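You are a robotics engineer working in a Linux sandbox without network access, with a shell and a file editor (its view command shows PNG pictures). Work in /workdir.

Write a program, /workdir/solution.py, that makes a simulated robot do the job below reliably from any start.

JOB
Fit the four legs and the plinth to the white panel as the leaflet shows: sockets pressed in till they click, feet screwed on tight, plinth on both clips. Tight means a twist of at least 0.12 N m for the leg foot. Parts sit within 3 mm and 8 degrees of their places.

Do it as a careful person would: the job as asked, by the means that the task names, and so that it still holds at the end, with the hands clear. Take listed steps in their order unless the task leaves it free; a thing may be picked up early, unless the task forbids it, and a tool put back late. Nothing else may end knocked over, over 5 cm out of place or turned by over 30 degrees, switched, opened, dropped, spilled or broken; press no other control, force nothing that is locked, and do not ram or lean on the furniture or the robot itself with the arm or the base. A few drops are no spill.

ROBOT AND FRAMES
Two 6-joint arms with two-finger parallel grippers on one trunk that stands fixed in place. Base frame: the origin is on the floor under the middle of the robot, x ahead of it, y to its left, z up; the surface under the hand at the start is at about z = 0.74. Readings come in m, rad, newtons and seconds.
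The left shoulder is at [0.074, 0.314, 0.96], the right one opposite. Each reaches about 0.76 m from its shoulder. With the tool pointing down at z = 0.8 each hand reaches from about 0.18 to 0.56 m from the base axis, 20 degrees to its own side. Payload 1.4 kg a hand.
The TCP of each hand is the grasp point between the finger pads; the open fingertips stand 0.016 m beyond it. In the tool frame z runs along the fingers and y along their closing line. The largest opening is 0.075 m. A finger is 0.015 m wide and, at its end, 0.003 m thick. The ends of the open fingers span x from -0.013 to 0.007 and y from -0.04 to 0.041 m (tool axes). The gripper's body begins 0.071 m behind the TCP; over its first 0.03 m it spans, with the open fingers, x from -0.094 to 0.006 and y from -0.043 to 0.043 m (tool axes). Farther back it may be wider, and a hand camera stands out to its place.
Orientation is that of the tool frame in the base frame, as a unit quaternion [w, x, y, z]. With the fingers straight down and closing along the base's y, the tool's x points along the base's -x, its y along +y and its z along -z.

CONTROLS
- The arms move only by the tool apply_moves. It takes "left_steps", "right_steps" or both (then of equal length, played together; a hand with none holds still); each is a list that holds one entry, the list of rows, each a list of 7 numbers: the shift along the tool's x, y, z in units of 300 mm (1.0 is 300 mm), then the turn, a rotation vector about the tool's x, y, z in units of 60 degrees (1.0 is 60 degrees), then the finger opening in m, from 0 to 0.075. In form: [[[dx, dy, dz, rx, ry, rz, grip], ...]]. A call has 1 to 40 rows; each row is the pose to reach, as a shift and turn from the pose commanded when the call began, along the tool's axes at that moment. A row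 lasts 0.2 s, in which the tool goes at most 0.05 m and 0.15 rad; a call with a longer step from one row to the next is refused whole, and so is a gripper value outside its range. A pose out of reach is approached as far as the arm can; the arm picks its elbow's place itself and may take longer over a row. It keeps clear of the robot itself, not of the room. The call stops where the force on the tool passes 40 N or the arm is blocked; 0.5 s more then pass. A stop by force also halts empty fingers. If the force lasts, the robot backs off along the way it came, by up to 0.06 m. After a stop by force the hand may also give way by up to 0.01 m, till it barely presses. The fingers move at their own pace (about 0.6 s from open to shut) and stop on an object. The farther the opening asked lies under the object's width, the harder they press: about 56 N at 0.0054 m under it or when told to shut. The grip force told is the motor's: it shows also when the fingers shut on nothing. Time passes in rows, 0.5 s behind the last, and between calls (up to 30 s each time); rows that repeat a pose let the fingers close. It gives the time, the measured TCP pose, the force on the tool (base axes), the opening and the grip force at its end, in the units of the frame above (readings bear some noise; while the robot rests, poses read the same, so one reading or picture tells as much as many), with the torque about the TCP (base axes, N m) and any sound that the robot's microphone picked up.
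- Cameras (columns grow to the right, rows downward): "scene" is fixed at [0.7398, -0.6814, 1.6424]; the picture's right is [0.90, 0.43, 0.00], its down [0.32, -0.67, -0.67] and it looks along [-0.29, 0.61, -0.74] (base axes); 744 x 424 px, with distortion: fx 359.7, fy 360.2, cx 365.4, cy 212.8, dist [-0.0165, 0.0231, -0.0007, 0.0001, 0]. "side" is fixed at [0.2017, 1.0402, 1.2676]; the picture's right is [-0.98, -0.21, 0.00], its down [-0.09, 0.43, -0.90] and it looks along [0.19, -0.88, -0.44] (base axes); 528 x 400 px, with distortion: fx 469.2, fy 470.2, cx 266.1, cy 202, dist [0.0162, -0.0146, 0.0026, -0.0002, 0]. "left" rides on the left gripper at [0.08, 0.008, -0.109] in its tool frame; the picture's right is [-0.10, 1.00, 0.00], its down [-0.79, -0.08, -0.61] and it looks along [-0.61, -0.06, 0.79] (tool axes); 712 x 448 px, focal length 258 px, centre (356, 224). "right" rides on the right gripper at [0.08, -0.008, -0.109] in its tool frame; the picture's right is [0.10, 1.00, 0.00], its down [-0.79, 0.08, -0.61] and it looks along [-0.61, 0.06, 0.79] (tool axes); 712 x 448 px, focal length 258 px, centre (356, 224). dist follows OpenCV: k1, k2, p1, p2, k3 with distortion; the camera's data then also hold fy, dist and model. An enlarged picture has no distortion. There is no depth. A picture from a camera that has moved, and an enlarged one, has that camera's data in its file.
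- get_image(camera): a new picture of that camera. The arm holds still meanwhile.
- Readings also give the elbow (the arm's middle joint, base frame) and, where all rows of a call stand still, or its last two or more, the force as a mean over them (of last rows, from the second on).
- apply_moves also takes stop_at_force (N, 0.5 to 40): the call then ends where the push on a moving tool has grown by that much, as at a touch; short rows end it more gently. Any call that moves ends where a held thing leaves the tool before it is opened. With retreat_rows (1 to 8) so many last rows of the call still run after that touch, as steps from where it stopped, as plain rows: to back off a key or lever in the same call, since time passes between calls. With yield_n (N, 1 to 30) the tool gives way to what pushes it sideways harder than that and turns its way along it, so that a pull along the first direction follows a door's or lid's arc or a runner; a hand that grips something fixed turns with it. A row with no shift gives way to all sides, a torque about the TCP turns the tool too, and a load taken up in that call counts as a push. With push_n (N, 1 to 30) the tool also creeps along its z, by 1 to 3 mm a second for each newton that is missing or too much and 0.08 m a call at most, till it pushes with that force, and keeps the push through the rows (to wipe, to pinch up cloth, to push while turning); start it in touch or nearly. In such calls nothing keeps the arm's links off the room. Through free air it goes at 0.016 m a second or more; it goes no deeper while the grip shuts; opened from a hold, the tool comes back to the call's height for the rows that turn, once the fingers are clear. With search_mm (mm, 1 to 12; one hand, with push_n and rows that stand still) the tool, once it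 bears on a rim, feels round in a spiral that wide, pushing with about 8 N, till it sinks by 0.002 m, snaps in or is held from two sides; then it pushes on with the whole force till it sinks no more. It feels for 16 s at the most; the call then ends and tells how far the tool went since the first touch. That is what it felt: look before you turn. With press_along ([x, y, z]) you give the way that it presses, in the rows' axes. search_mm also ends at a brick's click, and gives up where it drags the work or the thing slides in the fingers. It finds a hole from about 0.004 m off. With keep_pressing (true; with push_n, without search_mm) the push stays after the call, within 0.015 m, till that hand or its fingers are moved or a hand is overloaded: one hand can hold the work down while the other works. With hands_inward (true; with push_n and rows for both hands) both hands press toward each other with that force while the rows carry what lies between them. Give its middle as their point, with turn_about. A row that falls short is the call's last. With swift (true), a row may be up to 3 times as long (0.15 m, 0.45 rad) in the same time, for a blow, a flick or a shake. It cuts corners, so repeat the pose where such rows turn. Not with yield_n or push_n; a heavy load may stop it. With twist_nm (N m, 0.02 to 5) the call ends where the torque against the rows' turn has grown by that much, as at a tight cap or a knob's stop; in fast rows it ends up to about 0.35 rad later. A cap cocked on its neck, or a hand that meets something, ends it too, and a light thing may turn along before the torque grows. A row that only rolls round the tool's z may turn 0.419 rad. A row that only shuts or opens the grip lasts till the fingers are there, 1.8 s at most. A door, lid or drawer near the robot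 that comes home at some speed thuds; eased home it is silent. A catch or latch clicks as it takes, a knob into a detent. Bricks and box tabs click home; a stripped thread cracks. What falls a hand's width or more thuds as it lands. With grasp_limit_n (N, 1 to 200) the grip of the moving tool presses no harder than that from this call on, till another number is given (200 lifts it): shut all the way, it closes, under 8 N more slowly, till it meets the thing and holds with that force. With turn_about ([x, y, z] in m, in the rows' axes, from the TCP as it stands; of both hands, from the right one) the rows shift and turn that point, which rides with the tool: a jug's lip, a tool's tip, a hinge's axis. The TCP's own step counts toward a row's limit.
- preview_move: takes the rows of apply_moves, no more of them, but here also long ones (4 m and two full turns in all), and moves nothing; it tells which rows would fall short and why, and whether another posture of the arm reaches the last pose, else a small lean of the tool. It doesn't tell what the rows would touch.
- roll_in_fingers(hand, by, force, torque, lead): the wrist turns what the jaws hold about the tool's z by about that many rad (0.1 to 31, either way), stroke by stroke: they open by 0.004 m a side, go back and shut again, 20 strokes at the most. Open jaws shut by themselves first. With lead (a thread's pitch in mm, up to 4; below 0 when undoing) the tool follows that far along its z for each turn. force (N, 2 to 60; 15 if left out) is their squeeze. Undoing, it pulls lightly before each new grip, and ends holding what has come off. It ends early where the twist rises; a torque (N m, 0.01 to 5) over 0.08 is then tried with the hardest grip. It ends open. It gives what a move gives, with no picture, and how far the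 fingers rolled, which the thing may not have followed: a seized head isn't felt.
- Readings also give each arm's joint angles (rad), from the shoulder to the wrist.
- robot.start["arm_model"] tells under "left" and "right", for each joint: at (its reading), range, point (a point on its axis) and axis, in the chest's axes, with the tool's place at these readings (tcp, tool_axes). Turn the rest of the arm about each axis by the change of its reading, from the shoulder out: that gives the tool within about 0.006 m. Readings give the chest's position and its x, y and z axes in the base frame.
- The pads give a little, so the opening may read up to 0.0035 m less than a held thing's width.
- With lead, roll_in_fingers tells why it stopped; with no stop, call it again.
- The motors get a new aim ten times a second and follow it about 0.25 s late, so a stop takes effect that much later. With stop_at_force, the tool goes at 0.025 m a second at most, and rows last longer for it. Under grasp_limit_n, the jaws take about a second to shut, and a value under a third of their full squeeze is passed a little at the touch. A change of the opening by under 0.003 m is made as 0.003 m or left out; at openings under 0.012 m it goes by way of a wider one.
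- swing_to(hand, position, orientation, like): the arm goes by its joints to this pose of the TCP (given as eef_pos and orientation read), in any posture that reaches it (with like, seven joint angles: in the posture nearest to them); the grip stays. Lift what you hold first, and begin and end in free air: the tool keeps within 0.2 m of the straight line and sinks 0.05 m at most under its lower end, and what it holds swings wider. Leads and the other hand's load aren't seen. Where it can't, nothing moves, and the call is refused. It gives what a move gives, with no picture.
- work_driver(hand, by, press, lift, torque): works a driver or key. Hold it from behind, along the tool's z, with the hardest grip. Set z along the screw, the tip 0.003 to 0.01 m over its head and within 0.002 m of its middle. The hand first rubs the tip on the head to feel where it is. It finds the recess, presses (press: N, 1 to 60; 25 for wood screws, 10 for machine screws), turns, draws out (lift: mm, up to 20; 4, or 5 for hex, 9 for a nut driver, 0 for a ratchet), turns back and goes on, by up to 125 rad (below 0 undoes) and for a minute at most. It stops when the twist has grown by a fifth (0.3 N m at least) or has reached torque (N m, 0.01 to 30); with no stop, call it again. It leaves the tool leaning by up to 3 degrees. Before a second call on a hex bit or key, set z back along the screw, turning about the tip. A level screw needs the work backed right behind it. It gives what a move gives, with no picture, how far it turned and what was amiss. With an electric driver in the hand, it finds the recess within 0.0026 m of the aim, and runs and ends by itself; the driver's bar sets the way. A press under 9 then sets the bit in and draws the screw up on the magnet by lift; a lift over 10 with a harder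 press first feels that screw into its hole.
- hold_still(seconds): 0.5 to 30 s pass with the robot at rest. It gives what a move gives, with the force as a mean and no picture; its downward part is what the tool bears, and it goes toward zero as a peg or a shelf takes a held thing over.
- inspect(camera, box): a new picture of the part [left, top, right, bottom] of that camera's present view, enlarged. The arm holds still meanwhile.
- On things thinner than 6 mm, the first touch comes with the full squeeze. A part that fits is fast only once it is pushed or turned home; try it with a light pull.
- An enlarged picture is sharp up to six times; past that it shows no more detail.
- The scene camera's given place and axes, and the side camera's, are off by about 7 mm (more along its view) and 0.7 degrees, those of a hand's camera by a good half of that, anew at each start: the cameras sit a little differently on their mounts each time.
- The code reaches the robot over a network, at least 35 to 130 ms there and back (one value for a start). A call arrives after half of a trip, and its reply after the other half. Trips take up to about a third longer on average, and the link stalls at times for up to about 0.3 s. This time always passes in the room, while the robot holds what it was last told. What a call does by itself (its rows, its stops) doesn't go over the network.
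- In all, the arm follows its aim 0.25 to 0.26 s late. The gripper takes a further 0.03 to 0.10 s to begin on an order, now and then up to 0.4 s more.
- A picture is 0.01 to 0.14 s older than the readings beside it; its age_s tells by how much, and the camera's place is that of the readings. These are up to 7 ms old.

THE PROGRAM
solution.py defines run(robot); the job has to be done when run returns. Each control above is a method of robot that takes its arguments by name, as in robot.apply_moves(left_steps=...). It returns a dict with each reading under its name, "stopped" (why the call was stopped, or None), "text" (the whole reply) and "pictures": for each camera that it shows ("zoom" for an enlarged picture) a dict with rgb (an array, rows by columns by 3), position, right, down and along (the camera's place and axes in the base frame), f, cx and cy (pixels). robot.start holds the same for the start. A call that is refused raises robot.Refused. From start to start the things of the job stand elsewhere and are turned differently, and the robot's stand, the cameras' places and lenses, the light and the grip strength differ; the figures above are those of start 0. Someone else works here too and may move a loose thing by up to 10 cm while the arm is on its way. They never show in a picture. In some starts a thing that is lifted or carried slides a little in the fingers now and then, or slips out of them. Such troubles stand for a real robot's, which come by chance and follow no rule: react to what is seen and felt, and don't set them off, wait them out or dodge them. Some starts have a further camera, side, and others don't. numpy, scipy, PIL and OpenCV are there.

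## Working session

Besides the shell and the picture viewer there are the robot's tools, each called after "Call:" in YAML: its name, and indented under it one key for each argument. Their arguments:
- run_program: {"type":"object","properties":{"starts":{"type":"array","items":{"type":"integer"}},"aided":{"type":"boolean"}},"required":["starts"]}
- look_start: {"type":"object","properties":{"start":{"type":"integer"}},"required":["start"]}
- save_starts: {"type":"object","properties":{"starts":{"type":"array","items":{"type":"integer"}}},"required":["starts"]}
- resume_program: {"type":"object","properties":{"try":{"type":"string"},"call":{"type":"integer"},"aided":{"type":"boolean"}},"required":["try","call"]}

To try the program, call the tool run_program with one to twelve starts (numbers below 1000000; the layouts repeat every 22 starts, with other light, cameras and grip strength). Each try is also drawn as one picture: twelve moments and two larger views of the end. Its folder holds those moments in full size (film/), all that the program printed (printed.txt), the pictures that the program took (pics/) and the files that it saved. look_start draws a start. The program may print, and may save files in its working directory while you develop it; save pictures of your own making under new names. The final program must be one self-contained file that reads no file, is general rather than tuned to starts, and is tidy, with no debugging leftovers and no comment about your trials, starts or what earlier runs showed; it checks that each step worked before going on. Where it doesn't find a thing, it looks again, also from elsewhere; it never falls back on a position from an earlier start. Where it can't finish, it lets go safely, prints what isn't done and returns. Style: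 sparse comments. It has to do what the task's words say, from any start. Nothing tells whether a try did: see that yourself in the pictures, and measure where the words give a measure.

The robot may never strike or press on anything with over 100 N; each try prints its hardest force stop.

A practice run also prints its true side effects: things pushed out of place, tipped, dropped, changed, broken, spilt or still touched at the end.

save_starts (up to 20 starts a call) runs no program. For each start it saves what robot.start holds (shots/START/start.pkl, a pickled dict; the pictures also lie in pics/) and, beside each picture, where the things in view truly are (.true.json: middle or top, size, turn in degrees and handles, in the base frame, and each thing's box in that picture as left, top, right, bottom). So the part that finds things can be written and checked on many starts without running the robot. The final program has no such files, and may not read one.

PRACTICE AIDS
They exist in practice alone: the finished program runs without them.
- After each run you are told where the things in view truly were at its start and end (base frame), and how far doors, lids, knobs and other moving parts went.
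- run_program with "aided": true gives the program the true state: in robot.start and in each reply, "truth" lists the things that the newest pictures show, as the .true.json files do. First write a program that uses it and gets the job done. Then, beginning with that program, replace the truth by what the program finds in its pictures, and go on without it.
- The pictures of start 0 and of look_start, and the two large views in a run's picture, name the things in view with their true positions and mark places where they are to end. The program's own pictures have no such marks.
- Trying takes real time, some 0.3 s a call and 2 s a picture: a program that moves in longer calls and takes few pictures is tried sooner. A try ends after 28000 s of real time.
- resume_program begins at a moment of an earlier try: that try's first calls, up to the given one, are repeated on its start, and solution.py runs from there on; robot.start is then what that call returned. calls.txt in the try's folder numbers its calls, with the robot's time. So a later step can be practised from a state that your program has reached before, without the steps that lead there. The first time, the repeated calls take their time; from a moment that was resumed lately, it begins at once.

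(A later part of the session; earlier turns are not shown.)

```bash
cd /workdir; cat dev/p1_math.py; cat dev/p8_job.py
```

```text
"""Fits four legs and a plinth to the panel: sockets, tubes, clips, feet, plinth."""
import collections
import copy
import functools
import itertools

import cv2
import numpy as np
from scipy import ndimage
from scipy.linalg import block_diag
from scipy.optimize import least_squares
from scipy.spatial import ConvexHull
from scipy.spatial.transform import Rotation

MM = 0.001
DEG = np.pi / 180
TABLE = 0.74
X, Y, Z = np.eye(3)


class Trouble(Exception):
    """A step did not work; it may be tried again."""


class Lost(Trouble):
    """A part is not where it was thought to be."""


class Slipped(Lost):
    """The held part has left the fingers."""


# ---------------------------------------------------------------- poses

def norm(v):
    return np.linalg.norm(v, axis=-1)


def unit(v):
    return v / np.maximum(norm(v), 1e-12)[..., None]


def turn(w):
    return cv2.Rodrigues(np.asarray(w, float))[0]


def turn_of(R):
    return Rotation.from_matrix(R[..., :3, :3]).as_rotvec()


def pose(p=(0, 0, 0), R=None):
    T = np.eye(4)
    T[:3, 3] = p
    if R is not None:
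        T[:3, :3] = R
    return T


def inv(T):
    return pose(-T[:3, :3].T @ T[:3, 3], T[:3, :3].T)


def apply(T, points):
    return np.asarray(points, float) @ T[:3, :3].T + T[:3, 3]


def nudged(T, shift=(0, 0, 0), w=(0, 0, 0)):
    """T shifted and turned about its own origin, along the world's axes."""
    return pose(T[:3, 3] + shift, turn(w) @ T[:3, :3])


def gap(A, B):
    """The shift and turn that take A to B."""
    return np.r_[B[:3, 3] - A[:3, 3], turn_of(B[:3, :3] @ A[:3, :3].T)]


def between(A, B, t):
    d = gap(A, B) * t
    return nudged(A, d[:3], d[3:])


def onto(a, b):
    """The shortest turn that takes direction a to b."""
    c = np.cross(a, b)
    return (unit(c) if norm(c) > 1e-9 else X) * np.arctan2(norm(c), a @ b)


def lean(T):
    return np.arccos(np.clip(T[2, 2], -1, 1))


def wrap(angle):
    return (angle + np.pi) % (2 * np.pi) - np.pi


def ring(n):
    t = np.arange(n) * 2 * np.pi / n
    return np.c_[np.cos(t), np.sin(t), np.zeros(n)]


# ---------------------------------------------------------------- arm kinematics

DOWN = np.diag([-1.0, 1.0, -1.0])
LINKS = np.array([[0, 0, 0], [0.02, 0, 0], [0, 0, 0.264], [0.245, 0, 0.06], [0, 0, -0.074], [0, 0, 0]])
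AXES = [2, 1, 1, 1, 0, 2]
TCP = np.array([0.044, 0, 0.1663])
LOW = np.array([-2.0, -1.1, -1.17, -2.9, -1.4, -1.95])
HIGH = np.array([2.0, 1.9, 1.36, -0.15, 1.4, 1.95])
STIFFNESS = np.array([80.0, 80, 80, 10, 10, 10])


def pointing(heading, tilt=0.0):
    """Tool axes with the fingers down, then tilted up toward the heading."""
    return turn(Z * heading) @ turn(-Y * tilt) @ DOWN


def chain(base, q):
    """Tool poses, joint places and joint axes for joint angles q (..., 6)."""
    q = np.asarray(q, float)
    R = np.broadcast_to(np.eye(3), q.shape[:-1] + (3, 3)).copy()
    p = base
    places, axes = [], []
    for i, k in enumerate(AXES):
        p = p + R @ LINKS[i]
        places.append(p)
        axes.append(R[..., k].copy())
        c, s = np.cos(q[..., i, None]), np.sin(q[..., i, None])
        a, b = R[..., (k + 1) % 3].copy(), R[..., (k + 2) % 3].copy()
        R[..., (k + 1) % 3], R[..., (k + 2) % 3] = c * a + s * b, c * b - s * a
    T = np.zeros(q.shape[:-1] + (4, 4))
    T[..., :3, :3] = R @ DOWN
    T[..., :3, 3] = p + T[..., :3, :3] @ TCP
    T[..., 3, 3] = 1
    return T, np.stack(places, -2), np.stack(axes, -2)


def joints_for(base, T):
    """Joint angles for tool poses T (..., 4, 4); NaN out of reach."""
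    R = T[..., :3, :3]
    w = T[..., :3, 3] - R @ TCP - base
    yaw = np.arctan2(w[..., 1], w[..., 0])
    c, s = np.cos(yaw)[..., None], np.sin(yaw)[..., None]
    M = R @ DOWN
    m0, m1 = c * M[..., 0, :] + s * M[..., 1, :], c * M[..., 1, :] - s * M[..., 0, :]
    pitch = np.arctan2(m0[..., 2], M[..., 2, 2])
    r = np.hypot(w[..., 0], w[..., 1]) - LINKS[1, 0] - LINKS[4, 2] * np.sin(pitch)
    h = w[..., 2] - LINKS[4, 2] * np.cos(pitch)
    upper, fore = norm(LINKS[2:4])
    cos = (r * r + h * h - upper ** 2 - fore ** 2) / (2 * upper * fore)
    bend = np.arccos(np.where(abs(cos) <= 1, cos, np.nan))
    shoulder = np.arctan2(r, h) - np.arctan2(fore * np.sin(bend), upper + fore * cos)
    elbow = bend - np.arctan2(LINKS[3, 0], LINKS[3, 2])
    return np.stack([yaw, shoulder, elbow, pitch - shoulder - elbow,
                     np.arcsin(np.clip(-m1[..., 2], -1, 1)), np.arctan2(m1[..., 0], m1[..., 1])], -1)


def slack(q):
    """How far the joints stay from their ends; below zero where q can't be had."""
    return np.nan_to_num(np.minimum(q - LOW, HIGH - q), nan=-9.0).min(-1)


def own_weight(base, q):
    """Rough torque of the arm's own weight on each joint."""
    T, places, axes = chain(base, q)
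    middles = [(places[..., i, :] + places[..., i + 1, :]) / 2 for i in (1, 2, 3, 4)]
    middles.append(places[..., 5, :] + 0.07 * T[..., :3, 2])
    torque = np.zeros(np.shape(q))
    for i, (weight, middle) in enumerate(zip((14.4, 9.6, 4.6, 3.9, 5.9), middles), 2):
        arm = middle[..., None, :] - places[..., :i, :]
        torque[..., :i] += weight * (arm[..., 0] * axes[..., :i, 1] - arm[..., 1] * axes[..., :i, 0])
    return torque



# ---------------------------------------------------------------- the table

PANEL_VIEWS = [(0, 18, 0.46), (45, 18, 0.4), (35, 40, 0.4), (0, 45, 0.47), (-35, 40, 0.4), (-50, 18, 0.4),
               (-80, 18, 0.36), (0, 10, 0.34), (80, 18, 0.36)]
TABLE_VIEWS = [(0.56, 0.1, 0), (0.34, 0.2, -20), (0.58, 0.28, 25), (0.3, 0.36, 0), (0.58, 0.42, -25),
               (0.3, 0.54, 20), (0.5, 0.56, 25), (0.42, 0.64, -20)]
COUNTS = {"socket": 4, "tube": 4, "clip": 2, "foot": 4, "plinth": 1}
SOCKET_LOW = -9.5
TUBE_LOW = SOCKET_LOW + SOCKET_FLOOR
# For each part: what it goes onto, its height over the panel when home, how far it slides there (mm).
SEATS = {"socket": ("panel", SOCKET_LOW, -SOCKET_LOW),
         "tube": ("socket", TUBE_LOW, SOCKET_TOP - SOCKET_FLOOR),
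         "clip": ("tube", SOCKET_LOW + SOCKET_TOP, TUBE_TOP + SOCKET_FLOOR - SOCKET_TOP),
         "foot": ("tube", TUBE_LOW + TUBE_TOP - STEM, STEM)}
THREAD, PLINTH_BACK = 0.012, 0.1006
LYING = {"socket": 103, "tube": 90, "foot": 61}


class Bench:
    """What is known of the table, and the ways to move over it."""

    def __init__(self, robot):
        self.arms = [Arm(robot, "left"), Arm(robot, "right")]
        self.panel, self.table, self.things = None, None, []
        self.legs = {hole: {} for hole in HOLES}
        self.surveys, self.tried, self.failed = 0, [], []

    def other(self, arm):
        return self.arms[arm is self.arms[0]]

    def home(self, kind, hole=None, over=0.0):
        place = PLINTH_BACK * X if kind == "plinth" else np.r_[hole, SEATS[kind][1]] * MM
        return self.panel.T @ pose(place + over * Z)

    def bodies(self, *but):
        return [body for body in self.things if body not in but]

    def near(self, body):
        return [other for other in self.bodies(body) if other.kind not in ("rest", "leaflet", "unseen")
                and norm(other.middle - body.middle) < other.radius + body.radius + 0.17]

    def fitted(self):
        return [body for body in self.things if body.fitted]

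    def wanted(self, kind):
        return COUNTS[kind] - sum(body.kind == kind for body in self.fitted())

    def loose(self, kind):
        parts = [body for body in self.things if body.kind == kind and not body.fitted]
        return sorted(parts, key=lambda part: -part.found)[:self.wanted(kind)]

    def around(self, arm, *but):
        other = self.other(arm)
        return self.bodies(arm.held, *but) + FIXTURES + as_obstacle(other, other.q, other.width)

    def travel(self, arm, q, grip=None):
        arm.follow(route(arm, q, self.around(arm)), 0.7 if arm.held else 1.0, grip)

    def park(self, arm):
        q = np.array([arm.sign * 0.75, -0.45, 0.25, -0.45, 0, 0])
        if abs(arm.q - q).max() > 0.1:
            self.travel(arm, q)

    # Looking.

    def view(self, arm, target, aside, tilt, distance, *bodies):
        """A picture of the target, enlarged round the bodies if some are given; None if the arm can't get there."""
        q = lookout(arm, target, aside, tilt, distance, self.around(arm))
        if q is None:
            return None
        self.travel(arm, q, WIDEST)
        return self.close_up(arm, *bodies) if bodies else arm.look()

    def close_up(self, arm, *bodies):
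        points = np.vstack([apply(body.T, body.points) for body in bodies])
        return arm.look(np.vstack([points + 0.012 * way for way in (X, -X, Y, -Y)]))

    def calibrate(self, arm):
        """Learns the arm's reading errors from views of the bare panel; gives those views."""
        views, movable, arm.sightings = [], self.panel is None, []
        for aside, tilt, distance in PANEL_VIEWS * 2:
            target = np.array([0.44, 0, PANEL_TOP]) if self.panel is None else self.panel.T[:3, 3]
            view = self.view(arm, target, aside, tilt, distance)
            if view is None:
                continue
            known = len(arm.sightings)
            if not (known and sight_panel(arm, view, self.panel.T, known < 4)
                    or sight_panel(arm, view, spot_panel(view), True)):
                continue
            if self.panel is None:
                found = view.T @ arm.sightings[0][2]
                self.panel = Body("panel", pose([*found[:2, 3], PANEL_TOP], turn(Z * turn_of(found)[2])))
            arm.calibrate(self.panel, movable)
            views.append(view)
            if len(views) == len(PANEL_VIEWS):
                break
        if len(views) < 5:
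            raise Trouble("the panel is not to be seen")
        for view in views:
            T = arm.truly(view.q, view.way)
            view.T, view.hidden = T @ arm.true_mount(), arm.own_bodies(T)
        return views

    def look_round(self):
        """Views of the whole table from both hands, from other angles each time."""
        views, swing = [], (1, -1, 0.3)[self.surveys % 3]
        for arm in self.arms:
            self.park(self.other(arm))
            if self.table is None:
                views += self.calibrate(arm)
            else:
                views += [self.view(arm, self.panel.T[:3, 3], aside, 18, 0.42) for aside in (-35, 35)]
            views += [self.view(arm, np.array([x, arm.sign * y, TABLE]), arm.sign * aside * swing, 10, 0.42)
                      for x, y, aside in TABLE_VIEWS]
        self.park(self.arms[1])
        self.surveys += 1
        if self.table is None:
            self.table = self.panel.T.copy()
        return [view for view in views if view]

    def shift_panel(self, T):
        """Takes note that the panel, with all that is fitted to it, lies at T."""
        change = pose([*T[:2, 3], PANEL_TOP], turn(Z * turn_of(T)[2])) @ inv(self.panel.T)
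        for body in self.fitted() + [self.panel]:
            body.T = change @ body.T

    def find_panel(self, views):
        """Finds the panel again in views of it."""
        for view in [None] + views[:3]:
            seen = Body("panel", self.panel.T if view is None else spot_panel(view))
            for reaches in ((25, 18, 12, 8), (8, 5, 3, 2, 1.5)):
                legs = [Body(part.kind, seen.T @ inv(self.panel.T) @ part.T) for part in self.fitted()]
                found, count, _ = refine(seen, views, [20, 20, 1, 0.3, 0.3, 5], legs, reaches, 1.0, 7 * MM)
            log("panel", "%.2f" % found, count, (gap(self.panel.T, seen.T) * 1e3).round(1))
            if found > 0.5 and count > 60:
                return self.shift_panel(seen.T)
        raise Trouble("the panel is not to be seen")

    def on_table(self, body):
        x, y, z = apply(inv(self.table), body.middle)
        return -0.22 < x < 0.4 and abs(y) < 0.635

    def take_stock(self):
        """Finds all that stands on the table."""
        self.things = self.bodies(UNSEEN) + [UNSEEN]
        views = []
        for _ in range(2):
            views += self.look_round()
            survey = Survey(views)
            if self.surveys > 1:
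                self.find_panel([views[i] for i in survey.best_for(self.panel)])
                self.check_legs(survey)
            fixed, ground = self.fitted(), [self.panel]
            ground += [body for body in self.things if "block" in body.kind] or survey.blocks()
            plinth = survey.plinth(ground[:1] + fixed) if self.wanted("plinth") else None
            boards = [plinth] if plinth else []
            boards += [body for body in self.things if body.kind == "rest"] or [Body("rest", body.T) for body in boards]
            parts = [part for part in survey.parts(ground, fixed + boards[:bool(plinth)]) if self.on_table(part)]
            self.things = ground + fixed + boards + parts + survey.leaflet(self.panel) + [UNSEEN]
            log("stock", [(p.kind, round(float(p.found), 2), p.middle.round(3).tolist(), round(lean(p.T) / DEG)) for p in parts], plinth and plinth.middle)
            if all(len(self.loose(kind)) == self.wanted(kind) for kind in COUNTS):
                break
        self.things.remove(UNSEEN)

    def seated(self, survey, kind, hole):
        """A part of this kind that the survey shows in its seat; None if there is none."""
        others = [body for body in self.fitted() if body is not self.legs[hole].get(kind)] + [self.panel]
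        for over, heading in itertools.product((0, THREAD) if kind == "foot" else (0,), range(0, 360, 360 - 340 * (kind == "clip"))):
            home = self.home(kind, hole, over)
            part = Body(kind, home @ pose(R=turn(Z * heading * DEG)))
            found = survey.fitted(part, others, [3, 3, 3, 3, 3, 10], (5, 3, 1.5))
            log("seated", kind, hole, heading, "%.2f" % found) if found > 0.3 or kind != "clip" else 0
            if found > 0.55 and norm(gap(home, part.T)[:3]) < 0.005 and lean(part.T) < 7 * DEG:
                return part
        return None

    def check_legs(self, survey):
        """Strikes off the fitted parts that are gone, and takes over those that have dropped into their seats."""
        for (hole, leg), (kind, (under, _, _)) in itertools.product(self.legs.items(), SEATS.items()):
            possible = (under == "panel" or under in leg) and (kind != "clip" or hole in FAR)
            if kind not in leg:
                if part := possible and self.seated(survey, kind, hole):
                    leg[kind], part.fitted = part, True
                    self.things.append(part)
            elif not possible or kind != "clip" and np.subtract(*survey.overlap(leg[kind], [self.panel])) < 0:
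                log("gone", kind, hole)
                self.things.remove(leg.pop(kind))

    def relook(self, arm, part):
        """Fits the part to a close view of it from where the hand is."""
        seen, view = Body(part.kind, part.T), self.close_up(arm, part)
        other = self.other(arm)
        view.hidden += as_obstacle(other, other.q, other.width)
        spreads = [4, 4, 1.5, 0.5, 0.5, 2] if part.fitted else [4, 4, 2, 4, 4, 5]
        found, count, _ = refine(seen, [view], hinged(seen, pose(seen.middle), spreads), self.near(part),
                                 (7, 5, 3, 1.5, 1), vague=part.kind == "plinth")
        log("relook", part.kind, "%.2f" % found, count, (gap(part.T, seen.T) * 1e3).round(1))
        show(view, [seen], self.near(part), "relook")
        if found < 0.4 or count < 25:
            raise Lost(f"the {part.kind} is not where it was")
        part.T = seen.T

    def sight_leg(self, arm, part):
        """Finds how the leg that the part belongs to leans in its socket, if the hand's camera shows it."""
        leg = next(leg for leg in self.legs.values() if part in leg.values())
        tube, parts = leg["tube"], [leg[kind] for kind in ("tube", "foot") if kind in leg]
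        seen = Body("leg", tube.T, [solid.lifted(one.T[2, 3] - tube.T[2, 3]) for one in parts for solid in one.solids])
        view = self.close_up(arm, seen)
        others = [body for body in self.near(tube) if body not in parts]
        found, count, _ = refine(seen, [view], hinged(seen, seen.T, [2.5, 2.5, 1.5, 2.5, 2.5, 0.1]), others,
                                 (12, 8, 5, 3, 1.5, 1), vague=True)
        log("sight leg %.2f" % found, count, (gap(tube.T, seen.T) * 1e3).round(1))
        show(view, [Body("leg", seen.T, seen.solids)], others, "leg")
        if found > 0.45 and count > 25:
            for one in parts[::-1]:
                one.T = seen.T @ pose((one.T[2, 3] - tube.T[2, 3]) * Z, inv(tube.T)[:3, :3] @ one.T[:3, :3])

    def measure(self, arm, part, stands, spreads):
        """Fits the part to views from the hand, each of which is first set right by the panel and its sockets."""
        other, views = self.other(arm), []
        holes = [hole for hole in HOLES if self.legs[hole].get("socket", part) is not part]
        sockets = [self.legs[hole]["socket"] for hole in holes]
        frame = Body("panel", self.panel.T, SHAPES["panel"][:2] + [
            Round(SOCKET_LOW + low, SOCKET_LOW + high, radius, BLACK, at=hole) for hole in holes
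            for low, high, radius in ((PEG, SOCKET_FLOOR, 27.9), (SOCKET_FLOOR, SOCKET_TOP, 21.45))])
        others = [body for body in self.near(self.panel) if body not in sockets + [part]]
        nearby = [socket for socket in sockets if part.distance(socket.middle) < 0.06]
        for heading, tilt, distance in stands:
            aside = (turn_of(self.panel.T)[2] - bearing(arm, part.middle)) / DEG - arm.sign * heading
            whole = self.view(arm, part.middle, aside, tilt, distance)
            if whole is None:
                continue
            close, frame.T = self.close_up(arm, part, *nearby), self.panel.T
            for view in (whole, close):
                view.hidden += as_obstacle(other, other.q, other.width)
            found, count, _ = refine(frame, [whole, close], [3, 3, 2, 0.4, 0.4, 0.5], others + [part], (6, 4, 2.5, 1.5, 1))
            log("  anchor %.2f" % found, count, (gap(self.panel.T, frame.T) * 1e3).round(1))
            if found > 0.4 and count > 40:
                close.T = self.panel.T @ inv(frame.T) @ close.T
                views.append(close)
        seen = Body(part.kind, part.T)
        others += sockets + [self.panel]
        reaches = (14, 10, 7, 5, 3, 1.5, 1)[3 * (part.kind != "plinth"):]
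        found, count, _ = refine(seen, views, hinged(seen, seen.T, spreads), others, reaches, 0.2, vague=part.kind == "plinth")
        log("measure", part.kind, "%.2f" % found, count, (gap(part.T, seen.T) * 1e3).round(1))
        for view in views: show(view, [seen, frame.__class__("panel", self.panel.T, frame.solids)], [body for body in others if body not in sockets + [self.panel]], "measure")
        if found < 0.4 or count < 25:
            raise Trouble(f"the {part.kind} is not to be seen")
        part.T = seen.T

    # Planning.

    def doubts(self, arm, tools):
        """What to take off the ratings of tool poses like those that have failed."""
        return 0.8 * sum((norm(tools[..., :3, 3] - T[:3, 3]) < 0.03) & ((tools[..., :3, :3] * T[:3, :3]).sum((-2, -1)) > 2.9)
                         for culprit, T in self.failed if culprit is arm)

    def options(self, kind, T, rises, *but, reserve=0.0):
        """Ratings by arm, grasp and heading for a part at T."""
        tools, widths = grasps(kind)
        return np.array([ratings(arm, T @ tools, widths, self.bodies(*but) + FIXTURES, rises, reserve)
                         - self.doubts(arm, T @ tools) for arm in self.arms])

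    def grounded(self, part):
        """The part's pose, raised if it was measured to reach into the table or the panel."""
        floor = PANEL_TOP if self.panel.distance(np.r_[part.middle[:2], PANEL_TOP - 0.009]) < 0 else TABLE
        return nudged(part.T, np.clip(floor - apply(part.T, part.points)[:, 2].min(), 0, 0.006) * Z)

    def spots(self, part):
        """A few free places to set the part down: between the arms, and near to each."""
        local = square_grid(np.arange(-0.155, 0.16, 0.02), np.arange(-0.54, 0.55, 0.02)).reshape(-1, 3)
        need = 0.035 if lean(part.T) < 0.8 else part.radius + 0.01
        out = (abs(local[:, :2]) - [0.135, 0.15]).max(1)
        holes = norm(local[:, None, :2] - np.array(HOLES) * MM).min(1)
        points = apply(self.panel.T, local - np.outer(out > 0, Z) * (PANEL_TOP - TABLE))
        room = np.min([body.distance(points + 0.01 * Z) for body in self.bodies(part, self.panel)], 0)
        free = (abs(out) > need - 0.008) & (holes > 0.035) & (room > need + 0.012)
        free &= apply(inv(self.table), points)[:, 0] - need > -0.195
        points, cramped = points[free], np.maximum(0.1 - room[free], 0)
        reach = np.array([norm((points - arm.base)[:, :2]) for arm in self.arms])
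        chosen = []
        for cost, most in ((reach.max(0), 5), (abs(reach[0] - 0.37), 2), (abs(reach[1] - 0.37), 2)):
            cost = cost + 1.5 * cramped + 0.1 * norm(points - part.middle)
            for _ in range(most):
                apart = np.all([norm(points - spot) > 0.05 for spot in chosen + [Z * 9]], 0)
                if apart.any():
                    chosen.append(points[apart][cost[apart].argmin()])
        return chosen

    def stopovers(self, part):
        """Poses in which the part can be left to be gripped anew."""
        poses = [resting(part.kind, 0, heading * DEG) for heading in range(0, 360, 30 if part.kind == "clip" else 360)]
        if lean(part.T) > 0.8 and part.kind != "clip":
            poses += [resting(part.kind, LYING[part.kind] * DEG, heading * DEG) for heading in range(0, 360, 45)]
        return [nudged(T, spot) for spot in self.spots(part) for T in poses]

    def plan(self, kind, end):
        """The part to take, the arm, the grasp and its width, and where to set the part down first (None if nowhere)."""
        parts = self.loose(kind)
        if not parts:
            raise Lost(f"no {kind} is to be seen")
        for leeway in (0, 0.005):
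            starts = [self.options(kind, nudged(self.grounded(part), leeway * Z), (0.035,), part) for part in parts]
            if np.isfinite(np.max(starts)):
                break
        best = (-np.inf,)

        def consider(part, start, target, value, stop):
            nonlocal best
            both = np.minimum(start.max(2), target) + 0.1 * (start.max(2) + target)
            side, k = np.unravel_index(both.argmax(), both.shape)
            if value(both.max()) > best[0]:
                best = value(both.max()), part, self.arms[side], k, start[side, k].argmax(), stop

        for part, start in zip(parts, starts):
            consider(part, start, end, lambda first: first, None)
        if best[0] < 2.3:
            part, start = max(zip(parts, starts), key=lambda pair: pair[1].max() - lean(pair[0].T))
            stops = self.stopovers(part)
            mids = np.array([self.options(kind, T, (0.035,), part).max(2) for T in stops])
            last = np.minimum(mids, end).max((1, 2))
            onward = np.maximum(last, [np.minimum(np.minimum(mids, mid).max((1, 2)), last).max() - 1 for mid in mids])
            for T, mid, rest in zip(stops, mids, onward):
                consider(part, start, mid, lambda first: min(first, 1.2 * rest) + 0.1 * first - 1.5, T)
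        if not np.isfinite(best[0]):
            raise Trouble(f"no {kind} can be brought to its place")
        _, part, arm, k, heading, stop = best
        log("plan", kind, "value %.2f" % best[0], arm.side, part.middle, "lean %.0f" % (lean(part.T) / DEG), "tilt %.0f" % (np.arccos(-grasps(kind)[0][k, 0, 2, 2]) / DEG), None if stop is None else stop[:3, 3])
        return part, arm, grasps(kind)[0][k, heading], grasps(kind)[1][k], stop

    def turned(self, arm, poses, rises, span=0):
        """That one of the poses of the held part which suits the arm best, turned about its axis if it is round."""
        headings = range(0, 360, 360 if arm.held.kind in ("clip", "plinth") else 10)
        poses = np.array([[T @ pose(R=turn(Z * heading * DEG)) for heading in headings] for T in poses])
        rating = ratings(arm, poses @ inv(arm.hold), arm.span, self.bodies(arm.held) + FIXTURES, rises)
        rating = ndimage.minimum_filter1d(rating, 2 * span + 1, mode="wrap")
        if rating.size > 1 and not np.isfinite(rating.max()):
            raise Trouble(f"the {arm.held.kind} can't be brought there as it is held")
        return poses[np.unravel_index(rating.argmax(), rating.shape)]

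    # Taking and setting down.

    def opening(self, arm, part, T, width, approach):
        """The widest opening for the way to this grasp that leaves the fingers enough room."""
        q = arm.joints(np.array([backed(T, *way) for way in ((0, 0), *approach)]))
        openings = np.minimum(width + AJAR + np.array([0.014, 0.007, 0]), WIDEST)
        room = np.array([clearance(*arm_cloud(arm, q, opening), self.around(arm, part), 0.011).min() for opening in openings])
        return openings[(room > room[-1] - 0.5 * MM).argmax()]

    def take(self, arm, part, tool, width, approach=APPROACH, limit=FULL_GRIP):
        """Takes hold of the part with the tool at this pose in the part's frame."""
        T = part.T @ tool
        self.tried = [(arm, T)]
        self.travel(arm, arm.joints(backed(T, *approach[1])), self.opening(arm, part, T, width, approach))
        (self.sight_leg if part.fitted and part.kind in ("tube", "foot") else self.relook)(arm, part)
        T, arm.span, arm.way_out = part.T @ tool, width, approach
        arm.glide(backed(T, *approach[0]), 0.5)
        for _ in range(2):
            if abs(gap(arm.T, T)[:3] @ T[:3, 1]) > 0.003:
                log("  correct", (gap(backed(T, *approach[0]), arm.T) * 1e3).round(1))
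                arm.correct(backed(T, *approach[0]))
        arm.glide(T, 0.25)
        miss = gap(T, arm.T)
        log("grasp miss", (miss * 1e3).round(1), "open %.3f" % arm.width)
        if norm(miss[:3]) > 0.013:
            raise Trouble(f"the fingers don't get round the {part.kind}")
        arm.work_fingers(0.0, limit)
        log("  width", arm.width, width)
        if not -0.005 < arm.width - width < 0.003:
            raise Lost(f"the fingers missed the {part.kind}")
        arm.held, arm.hold = part, inv(tool)

    def check_hold(self, arm, *ahead):
        """Measures how the part lies in the fingers; gives the picture, which also shows the bodies ahead."""
        part, hand = arm.held, arm.T
        if arm.width < arm.span - 0.012:
            arm.held = None
            raise Slipped(f"the {part.kind} slipped out of the fingers")
        part.T = held = hand @ arm.hold
        down = hand[2, 1] * hand[:3, 1] - Z
        slides = [nudged(held, drop * down) for drop in np.arange(0, GRIPS[part.kind][3] + 1, 8) * MM]
        view = self.close_up(arm, part, Body(part.kind, slides[-1]), *ahead)

        def fit(T, *stages):
            part.T = T
            for spreads, reaches in stages:
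                found, count, _ = refine(part, [view], hinged(part, hand, spreads), self.near(part), reaches,
                                         step=1.5 * MM, vague=True)
            odds = 1 + min(norm(gap(held, part.T) * np.repeat([25, 3], 3)), 0.5)
            return found * count / odds, found, part.T

        rough, fine = ([6, 2, 6, 2, 10, 3], (8, 5, 3)), ([3, 1, 3, 1.5, 4, 2], (2, 1, 0.6, 0.5))
        fits, rng = [(20, 0, held), fit(held, ([2, 1, 2, 0.7, 0.7, 2], (4, 2, 1, 0.6, 0.5)))], np.random.default_rng(0)
        if fits[1][1] < 0.85:
            fits += [fit(T, rough, fine) for T in slides]
            for x, z, tilt in rng.normal(size=(14, 3)) * [3 * MM, 3 * MM, 7 * DEG]:
                best = max(fits, key=lambda one: one[0])[2]
                fits.append(fit(hand @ pose([x, 0, z], turn(Y * tilt)) @ inv(hand) @ best, rough, fine))
        _, found, part.T = max(fits, key=lambda one: one[0])
        log("hold", "%.2f/%d %.2f/%d" % (fits[1][1], fits[1][0], found, max(f[0] for f in fits)), (gap(held, part.T) * 1e3).round(1))
        arm.hold = inv(hand) @ part.T
        show(view, [part], self.near(part), "hold", (hand, held))
        return view

    def let_go(self, arm):
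        """Opens the fingers and draws the hand back the way it came."""
        if arm.held and not arm.held.fitted:
            arm.held.T = arm.T @ arm.hold
        arm.held, arm.load = None, 0.0
        arm.work_fingers(min(max(arm.span, arm.width - 0.01) + AJAR, WIDEST))
        T, stations, arm.way_out = arm.T, arm.way_out, ()
        for station, speed in zip(stations, (0.3, 0.5)):
            if slack(arm.joints(backed(T, *station))) > -0.05:
                arm.glide(backed(T, *station), speed)

    def set_down(self, arm, *poses):
        part, T = arm.held, self.turned(arm, poses, (0.035,))
        self.travel(arm, arm.joints(nudged(T, 0.035 * Z) @ inv(arm.hold)))
        self.check_hold(arm)
        arm.glide(nudged(T, 0.006 * Z) @ inv(arm.hold), 0.3)
        arm.lower(T[2, 3] - 0.003)
        log("set down", (arm.tip - T[:3, 3]) * 1e3)
        self.let_go(arm)

    def fetch(self, kind, end):
        """Gets a part of this kind into a hand that can bring it to its place, by way of stopovers if need be."""
        for _ in range(5):
            part, arm, tool, width, stop = self.plan(kind, end)
            self.park(self.other(arm))
            self.take(arm, part, tool, width)
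            arm.glide(nudged(arm.T, 0.035 * Z), 0.2)
            self.check_hold(arm)
            if stop is None:
                return arm
            self.set_down(arm, stop)
            self.relook(arm, part)
        raise Trouble(f"the {kind} can't be gripped as it has to be")
```

```bash
cd /workdir; sed -n 1,330p dev/p9_steps.py
```

```text
# ---------------------------------------------------------------- the steps

# The palm meets the tube's top before a clip is quite down, so the clip is let go a little higher.
HOVER, CLIP_DROP = 0.06, 0.02
# How a part enters: its slant in degrees, how far its seat gives way, and the depth that shows it is in (mm).
ENTRIES = {"socket": (8, 0, 3.5), "tube": (5, 0, 3.5), "clip": (-6, 8, 4.2), "foot": (0, 0, 3.5)}
# Offsets (mm, toward the arm and across) at which a part is tried, in three rounds.
TRIES = [[(0, 0), (0, 1.5), (0, -1.5)], [(0, 0), (2, 0), (-2, 0)], [(0, 3), (0, -3), (2, 2), (2, -2), (-2, 2), (-2, -2)]]
THREAD_TURNS = 4.0
# With this grip the turning fingers slip on the foot before its thread is at risk; both hands must feel TIGHT.
TURNING_GRIP, TIGHT = 12, 0.2
PLINTH_WEIGHT = 5.2
# Heights of the plinth over the panel: where its rails meet the clips, and where it is brought up to them.
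ON_CLIPS, OVER_CLIPS, STAND_OFF = 0.025, 0.034, 0.018
SIDE_STANDS = [(55, 20, 0.24), (80, 20, 0.24)]
PLINTH_STANDS = [(65, 30, 0.32), (40, 30, 0.33), (15, 35, 0.35)]


class Job(Bench):
    """The steps of the leaflet."""

    def __init__(self, robot):
        super().__init__(robot)
        self.done = set()

    # Getting a part into its seat.

    def sight_seat(self, arm, kind, hole, anew):
        """Measures the place where the held part has to enter, and the part anew if asked; gives that place."""
        under = SEATS[kind][0]
        support = self.panel if under == "panel" else self.legs[hole][under]
        local = np.r_[hole, 0] * MM if under == "panel" else support.points[:, 2].max() * Z
        mouth = Body("mouth", support.T @ pose(local), [Round(-30, 0, 25, BLACK)])
        view = self.check_hold(arm, mouth) if anew else None
        arm.held.T = arm.T @ arm.hold
        for body in {"panel": [support], "socket": [support, self.panel], "tube": [support]}[under]:
            view = arm.look() if body is self.panel else view or self.close_up(arm, arm.held, mouth)
            view.hidden.append(arm.held)
            seen, others = Body(body.kind, body.T), [other for other in self.near(body) if other is not arm.held]
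            spreads = {"panel": [4, 4, 1, 0.3, 0.3, 1], "socket": [4, 4, 1, 0.5, 0.5, 1], "tube": [5, 5, 1, 2, 2, 1]}
            found, count, _ = refine(seen, [view], hinged(seen, mouth.T, spreads[body.kind]), others,
                                     (8, 5, 3, 1.5, 1, 0.7), step=2 * MM)
            log("seat", body.kind, "%.2f" % found, count, (gap(mouth.T, seen.T @ inv(body.T) @ mouth.T) * 1e3).round(1))
            view.hidden.pop()
            show(view, [seen, arm.held], others, "seat")
            if found > 0.4 and count > 25:
                place = apply(seen.T @ inv(body.T), mouth.T[:3, 3])
                if body is self.panel:
                    self.shift_panel(seen.T)
                else:
                    body.T = seen.T
                return place
        if not anew or under == "socket":
            return mouth.T[:3, 3]
        raise Trouble(f"the place for the {kind} is not to be seen")

    def enter(self, arm, mouth, R, aside):
        """Tries to get the held part's end into or over the mouth. It is slanted so that its low edge dips, and drawn to the wall."""
        slant, play, depth = ENTRIES[arm.held.kind]
        inward = unit((arm.base - mouth) * [1, 1, 0])
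        across, arc = np.cross(Z, inward), arm.rates()[:, 1]
        target = mouth + (aside[0] - 2 * (slant != 0)) * MM * inward + aside[1] * MM * across
        slanted = turn(across * slant * DEG) @ R
        arm.glide(pose(target + 0.007 * arc / arc[2], slanted) @ inv(arm.hold), 0.2)
        arm.trim(target)
        arm.lower(mouth[2] - 0.006)
        log("  poke", ((arm.tip - mouth) @ np.c_[inward, across, Z] * 1e3).round(1))
        for drag in (0.7, 1.4, 2.1, 2.8, 3.5, 4, 4, 4.5, 5) if slant else (0, 0):
            gone = (arm.tip - target) @ inward
            if arm.tip[2] < mouth[2] - depth * MM or gone > 0.007 + 1.5 * play * MM:
                break
            at = target + max(gone, min(gone + 0.003, play * MM)) * inward
            arm.bear(pose([*at[:2], arm.tip[2] - 0.002], slanted), drag * inward - 2.5 * Z)
            log("  drag", ((arm.tip - mouth) @ np.c_[inward, across, Z] * 1e3).round(1), arm.force)
        if arm.tip[2] < mouth[2] - depth * MM:
            if arm.held.kind == "socket":
                return True
            for _ in range(3):
                at = arm.tip + (mouth - arm.tip) * (play > 0) / 2
                arm.bear(pose([*at[:2], arm.tip[2] - 0.004], R), -1.5 * Z)
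                log("  sink", ((arm.tip - mouth) @ np.c_[inward, across, Z] * 1e3).round(1), arm.force)
                if arm.tip[2] < mouth[2] - 0.008:
                    return True
        arm.ease()
        arm.glide(nudged(arm.T, (mouth[2] + 0.01 - arm.tip[2]) * Z), 0.2)
        return False

    def insert(self, kind, hole, span=0):
        """Fetches a part and gets its end into or onto its seat; gives the arm and the part's pose when home."""
        short = CLIP_DROP * (kind == "clip")
        slide = SEATS[kind][2] * MM - short
        rises = (slide / 2, slide + 0.01, slide + HOVER)
        end = self.options(kind, self.home(kind, hole, short), rises, reserve=0.3)
        arm = self.fetch(kind, ndimage.minimum_filter1d(end, 2 * span + 1, mode="wrap").max(2))
        for tries in TRIES:
            home = self.turned(arm, [self.home(kind, hole, short)], rises, span)
            self.tried[1:] = [(arm, home @ inv(arm.hold))]
            self.travel(arm, arm.joints(nudged(home, (slide + HOVER) * Z) @ inv(arm.hold)))
            mouth, R = self.sight_seat(arm, kind, hole, True), home[:3, :3]
            arm.glide(pose(mouth + 0.014 * Z, R) @ inv(arm.hold), 0.3)
            if kind != "foot":
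                mouth = self.sight_seat(arm, kind, hole, False)
            for aside in tries:
                if self.enter(arm, mouth, R, aside):
                    arm.held.T, arm.held.fitted, self.legs[hole][kind] = self.home(kind, hole), True, arm.held
                    return arm, pose([*(mouth if kind == "clip" else arm.tip)[:2], mouth[2] - slide], R)
        raise Trouble(f"the {kind} doesn't go in")

    def regrip(self, part, home):
        """Takes hold of a part that is in its seat, so that it can be brought home; gives the arm and that pose."""
        rating = np.minimum(*(self.options(part.kind, T, (), part) for T in (part.T, home)))
        if not np.isfinite(rating.max()):
            raise Trouble(f"the {part.kind} can't be gripped again")
        side, k, heading = np.unravel_index(rating.argmax(), rating.shape)
        arm, (tools, widths) = self.arms[side], grasps(part.kind)
        self.park(self.other(arm))
        self.take(arm, part, tools[k, heading], widths[k])
        return arm, pose([*arm.tip[:2], home[2, 3]], (home @ tools[k, heading] @ arm.hold)[:3, :3])

    def begin(self, kind, hole, span=0):
        if kind in self.legs[hole]:
            return self.regrip(self.legs[hole][kind], self.home(kind, hole))
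        return self.insert(kind, hole, span)

    def finish(self, arm, hole, over=0.0):
        """Lets go of the part and sees that it stands in its place, or so far over it."""
        part = arm.held
        arm.ease()
        self.let_go(arm)
        part.T = home = self.home(part.kind, hole, over)
        try:
            self.relook(arm, part)
        except Lost:
            self.measure(arm, part, SIDE_STANDS, [3, 3, 6, 2, 2, 5])
        if part.T[2, 3] - home[2, 3] > 0.004:
            raise Trouble(f"the {part.kind} stands too high")

    def holds_fast(self, arm):
        """Tries the held part with a light pull."""
        arm.ease()
        T = arm.T @ arm.hold
        arm.bear(nudged(T, 0.004 * Z), 2.5 * Z)
        log("  pull", (arm.tip - T[:3, 3]) * 1e3)
        return arm.tip[2] < T[2, 3] + 0.004

    def fit_socket(self, hole):
        again = "socket" in self.legs[hole]
        arm, home = self.begin("socket", hole)
        for force in (4, 9, 14, 18, 21, 24, 26, 28, 30, 33, 36):
            stopped = arm.bear(pose([*home[:2, 3], arm.tip[2] - MM], home[:3, :3]), -force * Z)
            log("  press", force, ((arm.tip - home[:3, 3]) * 1e3).round(1), arm.force)
            if stopped or arm.heard("snap"):
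                break
        if not arm.heard("snap") and not (again and self.holds_fast(arm)):
            raise Trouble("the socket didn't click")
        arm.bear(home, -2 * Z)
        self.finish(arm, hole)

    def slide_home(self, arm, home, force):
        arm.glide(nudged(home, 0.002 * Z) @ inv(arm.hold), 0.22)
        log("  slid", ((arm.tip - home[:3, 3]) * 1e3).round(1), arm.force)
        for push in (force, 2 * force, 3 * force):
            arm.bear(pose([*home[:2, 3], min(arm.tip[2], home[2, 3] + 0.004) - MM], home[:3, :3]), -push * Z)
            log("  press", ((arm.tip - home[:3, 3]) * 1e3).round(1), arm.force)
            if arm.tip[2] < home[2, 3] + MM:
                break

    def fit_tube(self, hole):
        arm, home = self.begin("tube", hole)
        self.slide_home(arm, home, 6)
        self.finish(arm, hole)

    def fit_clip(self, hole):
        arm, home = self.begin("clip", hole)
        self.slide_home(arm, home, 2)
        self.finish(arm, hole)
        self.align_clip(hole)

    def sight_clip(self, arm, hole):
        """How far the clip's tab is turned away from the plinth's place."""
        clip = self.legs[hole]["clip"]
        clip.T = pose(self.home("clip", hole)[:3, 3], turn(Z * turn_of(clip.T)[2]))
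        self.measure(arm, clip, SIDE_STANDS, [1, 1, 1.5, 1, 1, 15])
        log("clip off", gap(self.home("clip", hole), clip.T)[5] / DEG)
        return abs(gap(self.home("clip", hole), clip.T)[5])

    def align_clip(self, hole):
        clip, looker = self.legs[hole]["clip"], self.arms[hole[1] < 0]
        for allowed in (2, 2, 2.5, 6):
            self.park(self.other(looker))
            off = self.sight_clip(looker, hole)
            if off < allowed * DEG or off < 6 * DEG and not np.isfinite(self.options("clip", clip.T, (), clip).max()):
                return
            arm, home = self.regrip(clip, self.home("clip", hole))
            arm.glide(nudged(home, 0.002 * Z) @ inv(arm.hold), 0.2)
            self.finish(arm, hole)
        raise Trouble("the clip doesn't point at the plinth's place")

    # Screwing.

    def swing(self, arm, frame, start, end, push=None):
        """Leads the hand round the frame's axis from one heading to another."""
        headings = np.linspace(start, end, int(abs(end - start) / 8) + 2)[1:]
        path = arm.joints(np.array([frame @ pose(R=turn(Z * heading * DEG)) for heading in headings]) @ inv(arm.hold))
        arm.follow(path, 1.0 if push is None else 0.9, push=push)

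    def take_foot(self, arm, hole, tool, heading, approach, limit=FULL_GRIP):
        """Grips the foot on its tube; gives the frame to turn it about."""
        foot = self.legs[hole]["foot"]
        self.take(arm, foot, pose(R=turn(Z * heading * DEG)) @ tool, 0.051, approach, limit)
        arm.hold = inv(tool)
        return pose(foot.T[:3, 3], self.panel.T[:3, :3])

    def plan_run_in(self, hole):
        """The hand and grasp that turn the foot best, and the headings between which they do."""
        tools, bodies = self.home("foot", hole) @ FOOT_TURNS, self.bodies(*self.legs[hole].values()) + FIXTURES
        rating = np.array([ratings(arm, tools, 0.051, bodies, (THREAD,), 0.25) for arm in self.arms])
        spans = range(2, 9)
        rating = np.array([ndimage.minimum_filter1d(rating, 2 * span + 1, mode="wrap") + 0.8 * np.log(span) for span in spans])
        if not np.isfinite(rating.max()):
            raise Trouble("no hand finds room to turn the foot")
        span, side, row, heading = np.unravel_index(rating.argmax(), rating.shape)
        log("run in", self.arms[side].side, "tilt", 8 * row, "span", 20 * spans[span], "%.2f" % rating.max())
        return self.arms[side], FOOT_TURNS[row, 0], 10 * (heading + spans[span]), 10 * (heading - spans[span])

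    def fit_foot(self, hole):
        """Sets a foot into its tube and runs it in; the push keeps the tube from turning along."""
        if "foot" not in self.legs[hole]:
            arm, home = self.insert("foot", hole, 2)
            arm.glide(nudged(home, THREAD * Z) @ inv(arm.hold), 0.2)
            self.swing(arm, nudged(home, THREAD * Z), 0, -20, -6 * Z)
            log("  rests", ((arm.tip - home[:3, 3]) * 1e3).round(1), arm.force)
            self.finish(arm, hole, THREAD)
        arm, tool, start, end = self.plan_run_in(hole)
        self.park(self.other(arm))
        frame, floor = self.take_foot(arm, hole, tool, start, APPROACH), self.home("foot", hole)[2, 3]
        strokes = int(np.ceil(THREAD_TURNS * 360 / (start - end)))
        end, top = start - THREAD_TURNS * 360 / strokes, frame[2, 3]
        for done in range(strokes):
            if done:
                arm.work_fingers(0.067)
                self.swing(arm, frame, end, start)
                arm.work_fingers(0.0)
            if abs(arm.width - 0.05) > 0.004:
                raise Lost("the fingers missed the foot")
            frame[2, 3] = max(top - THREAD * (done + 1) / strokes, floor)
            self.swing(arm, frame, start, end, -9 * Z)
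            log("  stroke", ((arm.tip - frame[:3, 3]) * 1e3).round(1), arm.force, arm.twist, arm.width)
        self.let_go(arm)
        self.legs[hole]["foot"].T = self.home("foot", hole)

    def plan_tightening(self, hole):
        """The hand that holds the tube and its grasp; the grasp of the other hand and its middle heading."""
        leg, best = self.legs[hole], (-np.inf,)
        holds, turns = self.home("tube", hole) @ TUBE_HOLDS, self.home("foot", hole) @ FOOT_TURNS
        for holder in self.arms:
            turner = self.other(holder)
            first = ratings(holder, holds, 0.034, self.bodies(leg["tube"]) + FIXTURES, (), 0.2, FROM_THE_SIDE)
            first -= self.doubts(holder, holds)
            for at in zip(*np.unravel_index(np.argsort(-first, None)[:25], first.shape)):
                if first[at] > best[0] - 0.5:
                    bodies = self.bodies(*leg.values()) + FIXTURES + as_obstacle(holder, holder.joints(holds[at]), 0.04)
                    second = ratings(turner, turns, 0.051, bodies, (), 0.2, FROM_THE_SIDE) - self.doubts(turner, turns)
                    second = ndimage.minimum_filter1d(second, 5, mode="wrap")
                    row, heading = np.unravel_index(second.argmax(), second.shape)
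                    value = min(first[at], second.max()) + 0.1 * (first[at] + second.max())
                    if value > best[0]:
                        best = value, holder, TUBE_HOLDS[at], FOOT_TURNS[row, 0], 10 * heading
        if not np.isfinite(best[0]):
            raise Trouble("the hands find no room to tighten the foot")
        log("tightening", best[1].side, "%.2f" % best[0], "holder tilt %.0f" % (np.arccos(-best[2][2, 2]) / DEG), "turner tilt %.0f" % (np.arccos(-best[3][2, 2]) / DEG))
        return best[1:]

    def settle(self, hole):
        for kind in {"tube", "foot"} & set(self.legs[hole]):
            self.legs[hole][kind].T = self.home(kind, hole)

    def tighten(self, hole):
        """One hand holds the tube and feels the twist, while the other turns the foot till its fingers slip."""
        self.settle(hole)
        holder, hold, tool, middle = self.plan_tightening(hole)
        turner = self.other(holder)
        self.park(turner)
        self.take(holder, self.legs[hole]["tube"], hold, 0.034, FROM_THE_SIDE)
        frame = self.take_foot(turner, hole, tool, middle + 20, FROM_THE_SIDE, TURNING_GRIP)
        holder.note(turner.reply)
        unloaded, felt, grip = holder.twist, [], TURNING_GRIP
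        while len(felt) < 50:
            self.swing(turner, frame, middle + 20, middle - 20)
            holder.note(turner.reply)
            felt.append(min(unloaded - holder.twist, turner.twist))
            log("  twist %.2f %.2f" % (unloaded - holder.twist, turner.twist), grip, turner.reply[turner.side + "_finger_force"], ((turner.tip - frame[:3, 3]) * 1e3).round(1))
            if len(felt) > 1 and min(felt[-2:]) > TIGHT:
                break
            if len(felt) > 1 and TIGHT / 3 < felt[-1] < TIGHT:
                grip = min(grip + 2, 2 * TURNING_GRIP)
            turner.work_fingers(0.067, grip)
            self.swing(turner, frame, middle - 20, middle + 20)
            turner.work_fingers(0.0, grip)
        else:
            raise Trouble("the foot doesn't get tight")
        for arm in (turner, holder):
            self.let_go(arm)
            self.park(arm)
        self.settle(hole)

    # The plinth.

    def plinth_ways(self, panel):
        """Ratings by arm and grasp for bringing the plinth onto its clips, with the panel at this pose."""
        tools, widths = grasps("plinth")
        change, home = panel @ inv(self.panel.T), self.home("plinth")
        bodies = FIXTURES + [Body(part.kind, change @ part.T) for part in self.fitted() if part.kind != "plinth"]
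        poses = np.array([change @ home @ T @ tools for T in (pose(), pose([STAND_OFF, 0, OVER_CLIPS]))])
        return np.array([np.min([ratings(arm, T, widths, bodies, (), 0.2, FROM_THE_SIDE) for T in poses], 0)
                         for arm in self.arms])[..., 0]

    def drawn(self, hole, pull):
        """Where the panel slides to when the leg in this hole is drawn so far."""
        T = self.panel.T
        for _ in range(8):
            lever = T[:3, :3] @ np.r_[hole, 0] * MM
            w = np.cross(lever, pull / 8) / (0.16 ** 2 + lever @ lever)
            T = nudged(T, pull / 8 - np.cross(w, lever), w)
        return T

    def plan_draw(self, start):
        """The hand, leg, grasp and pull that bring the plinth's place into better reach; None if there is no gain."""
```

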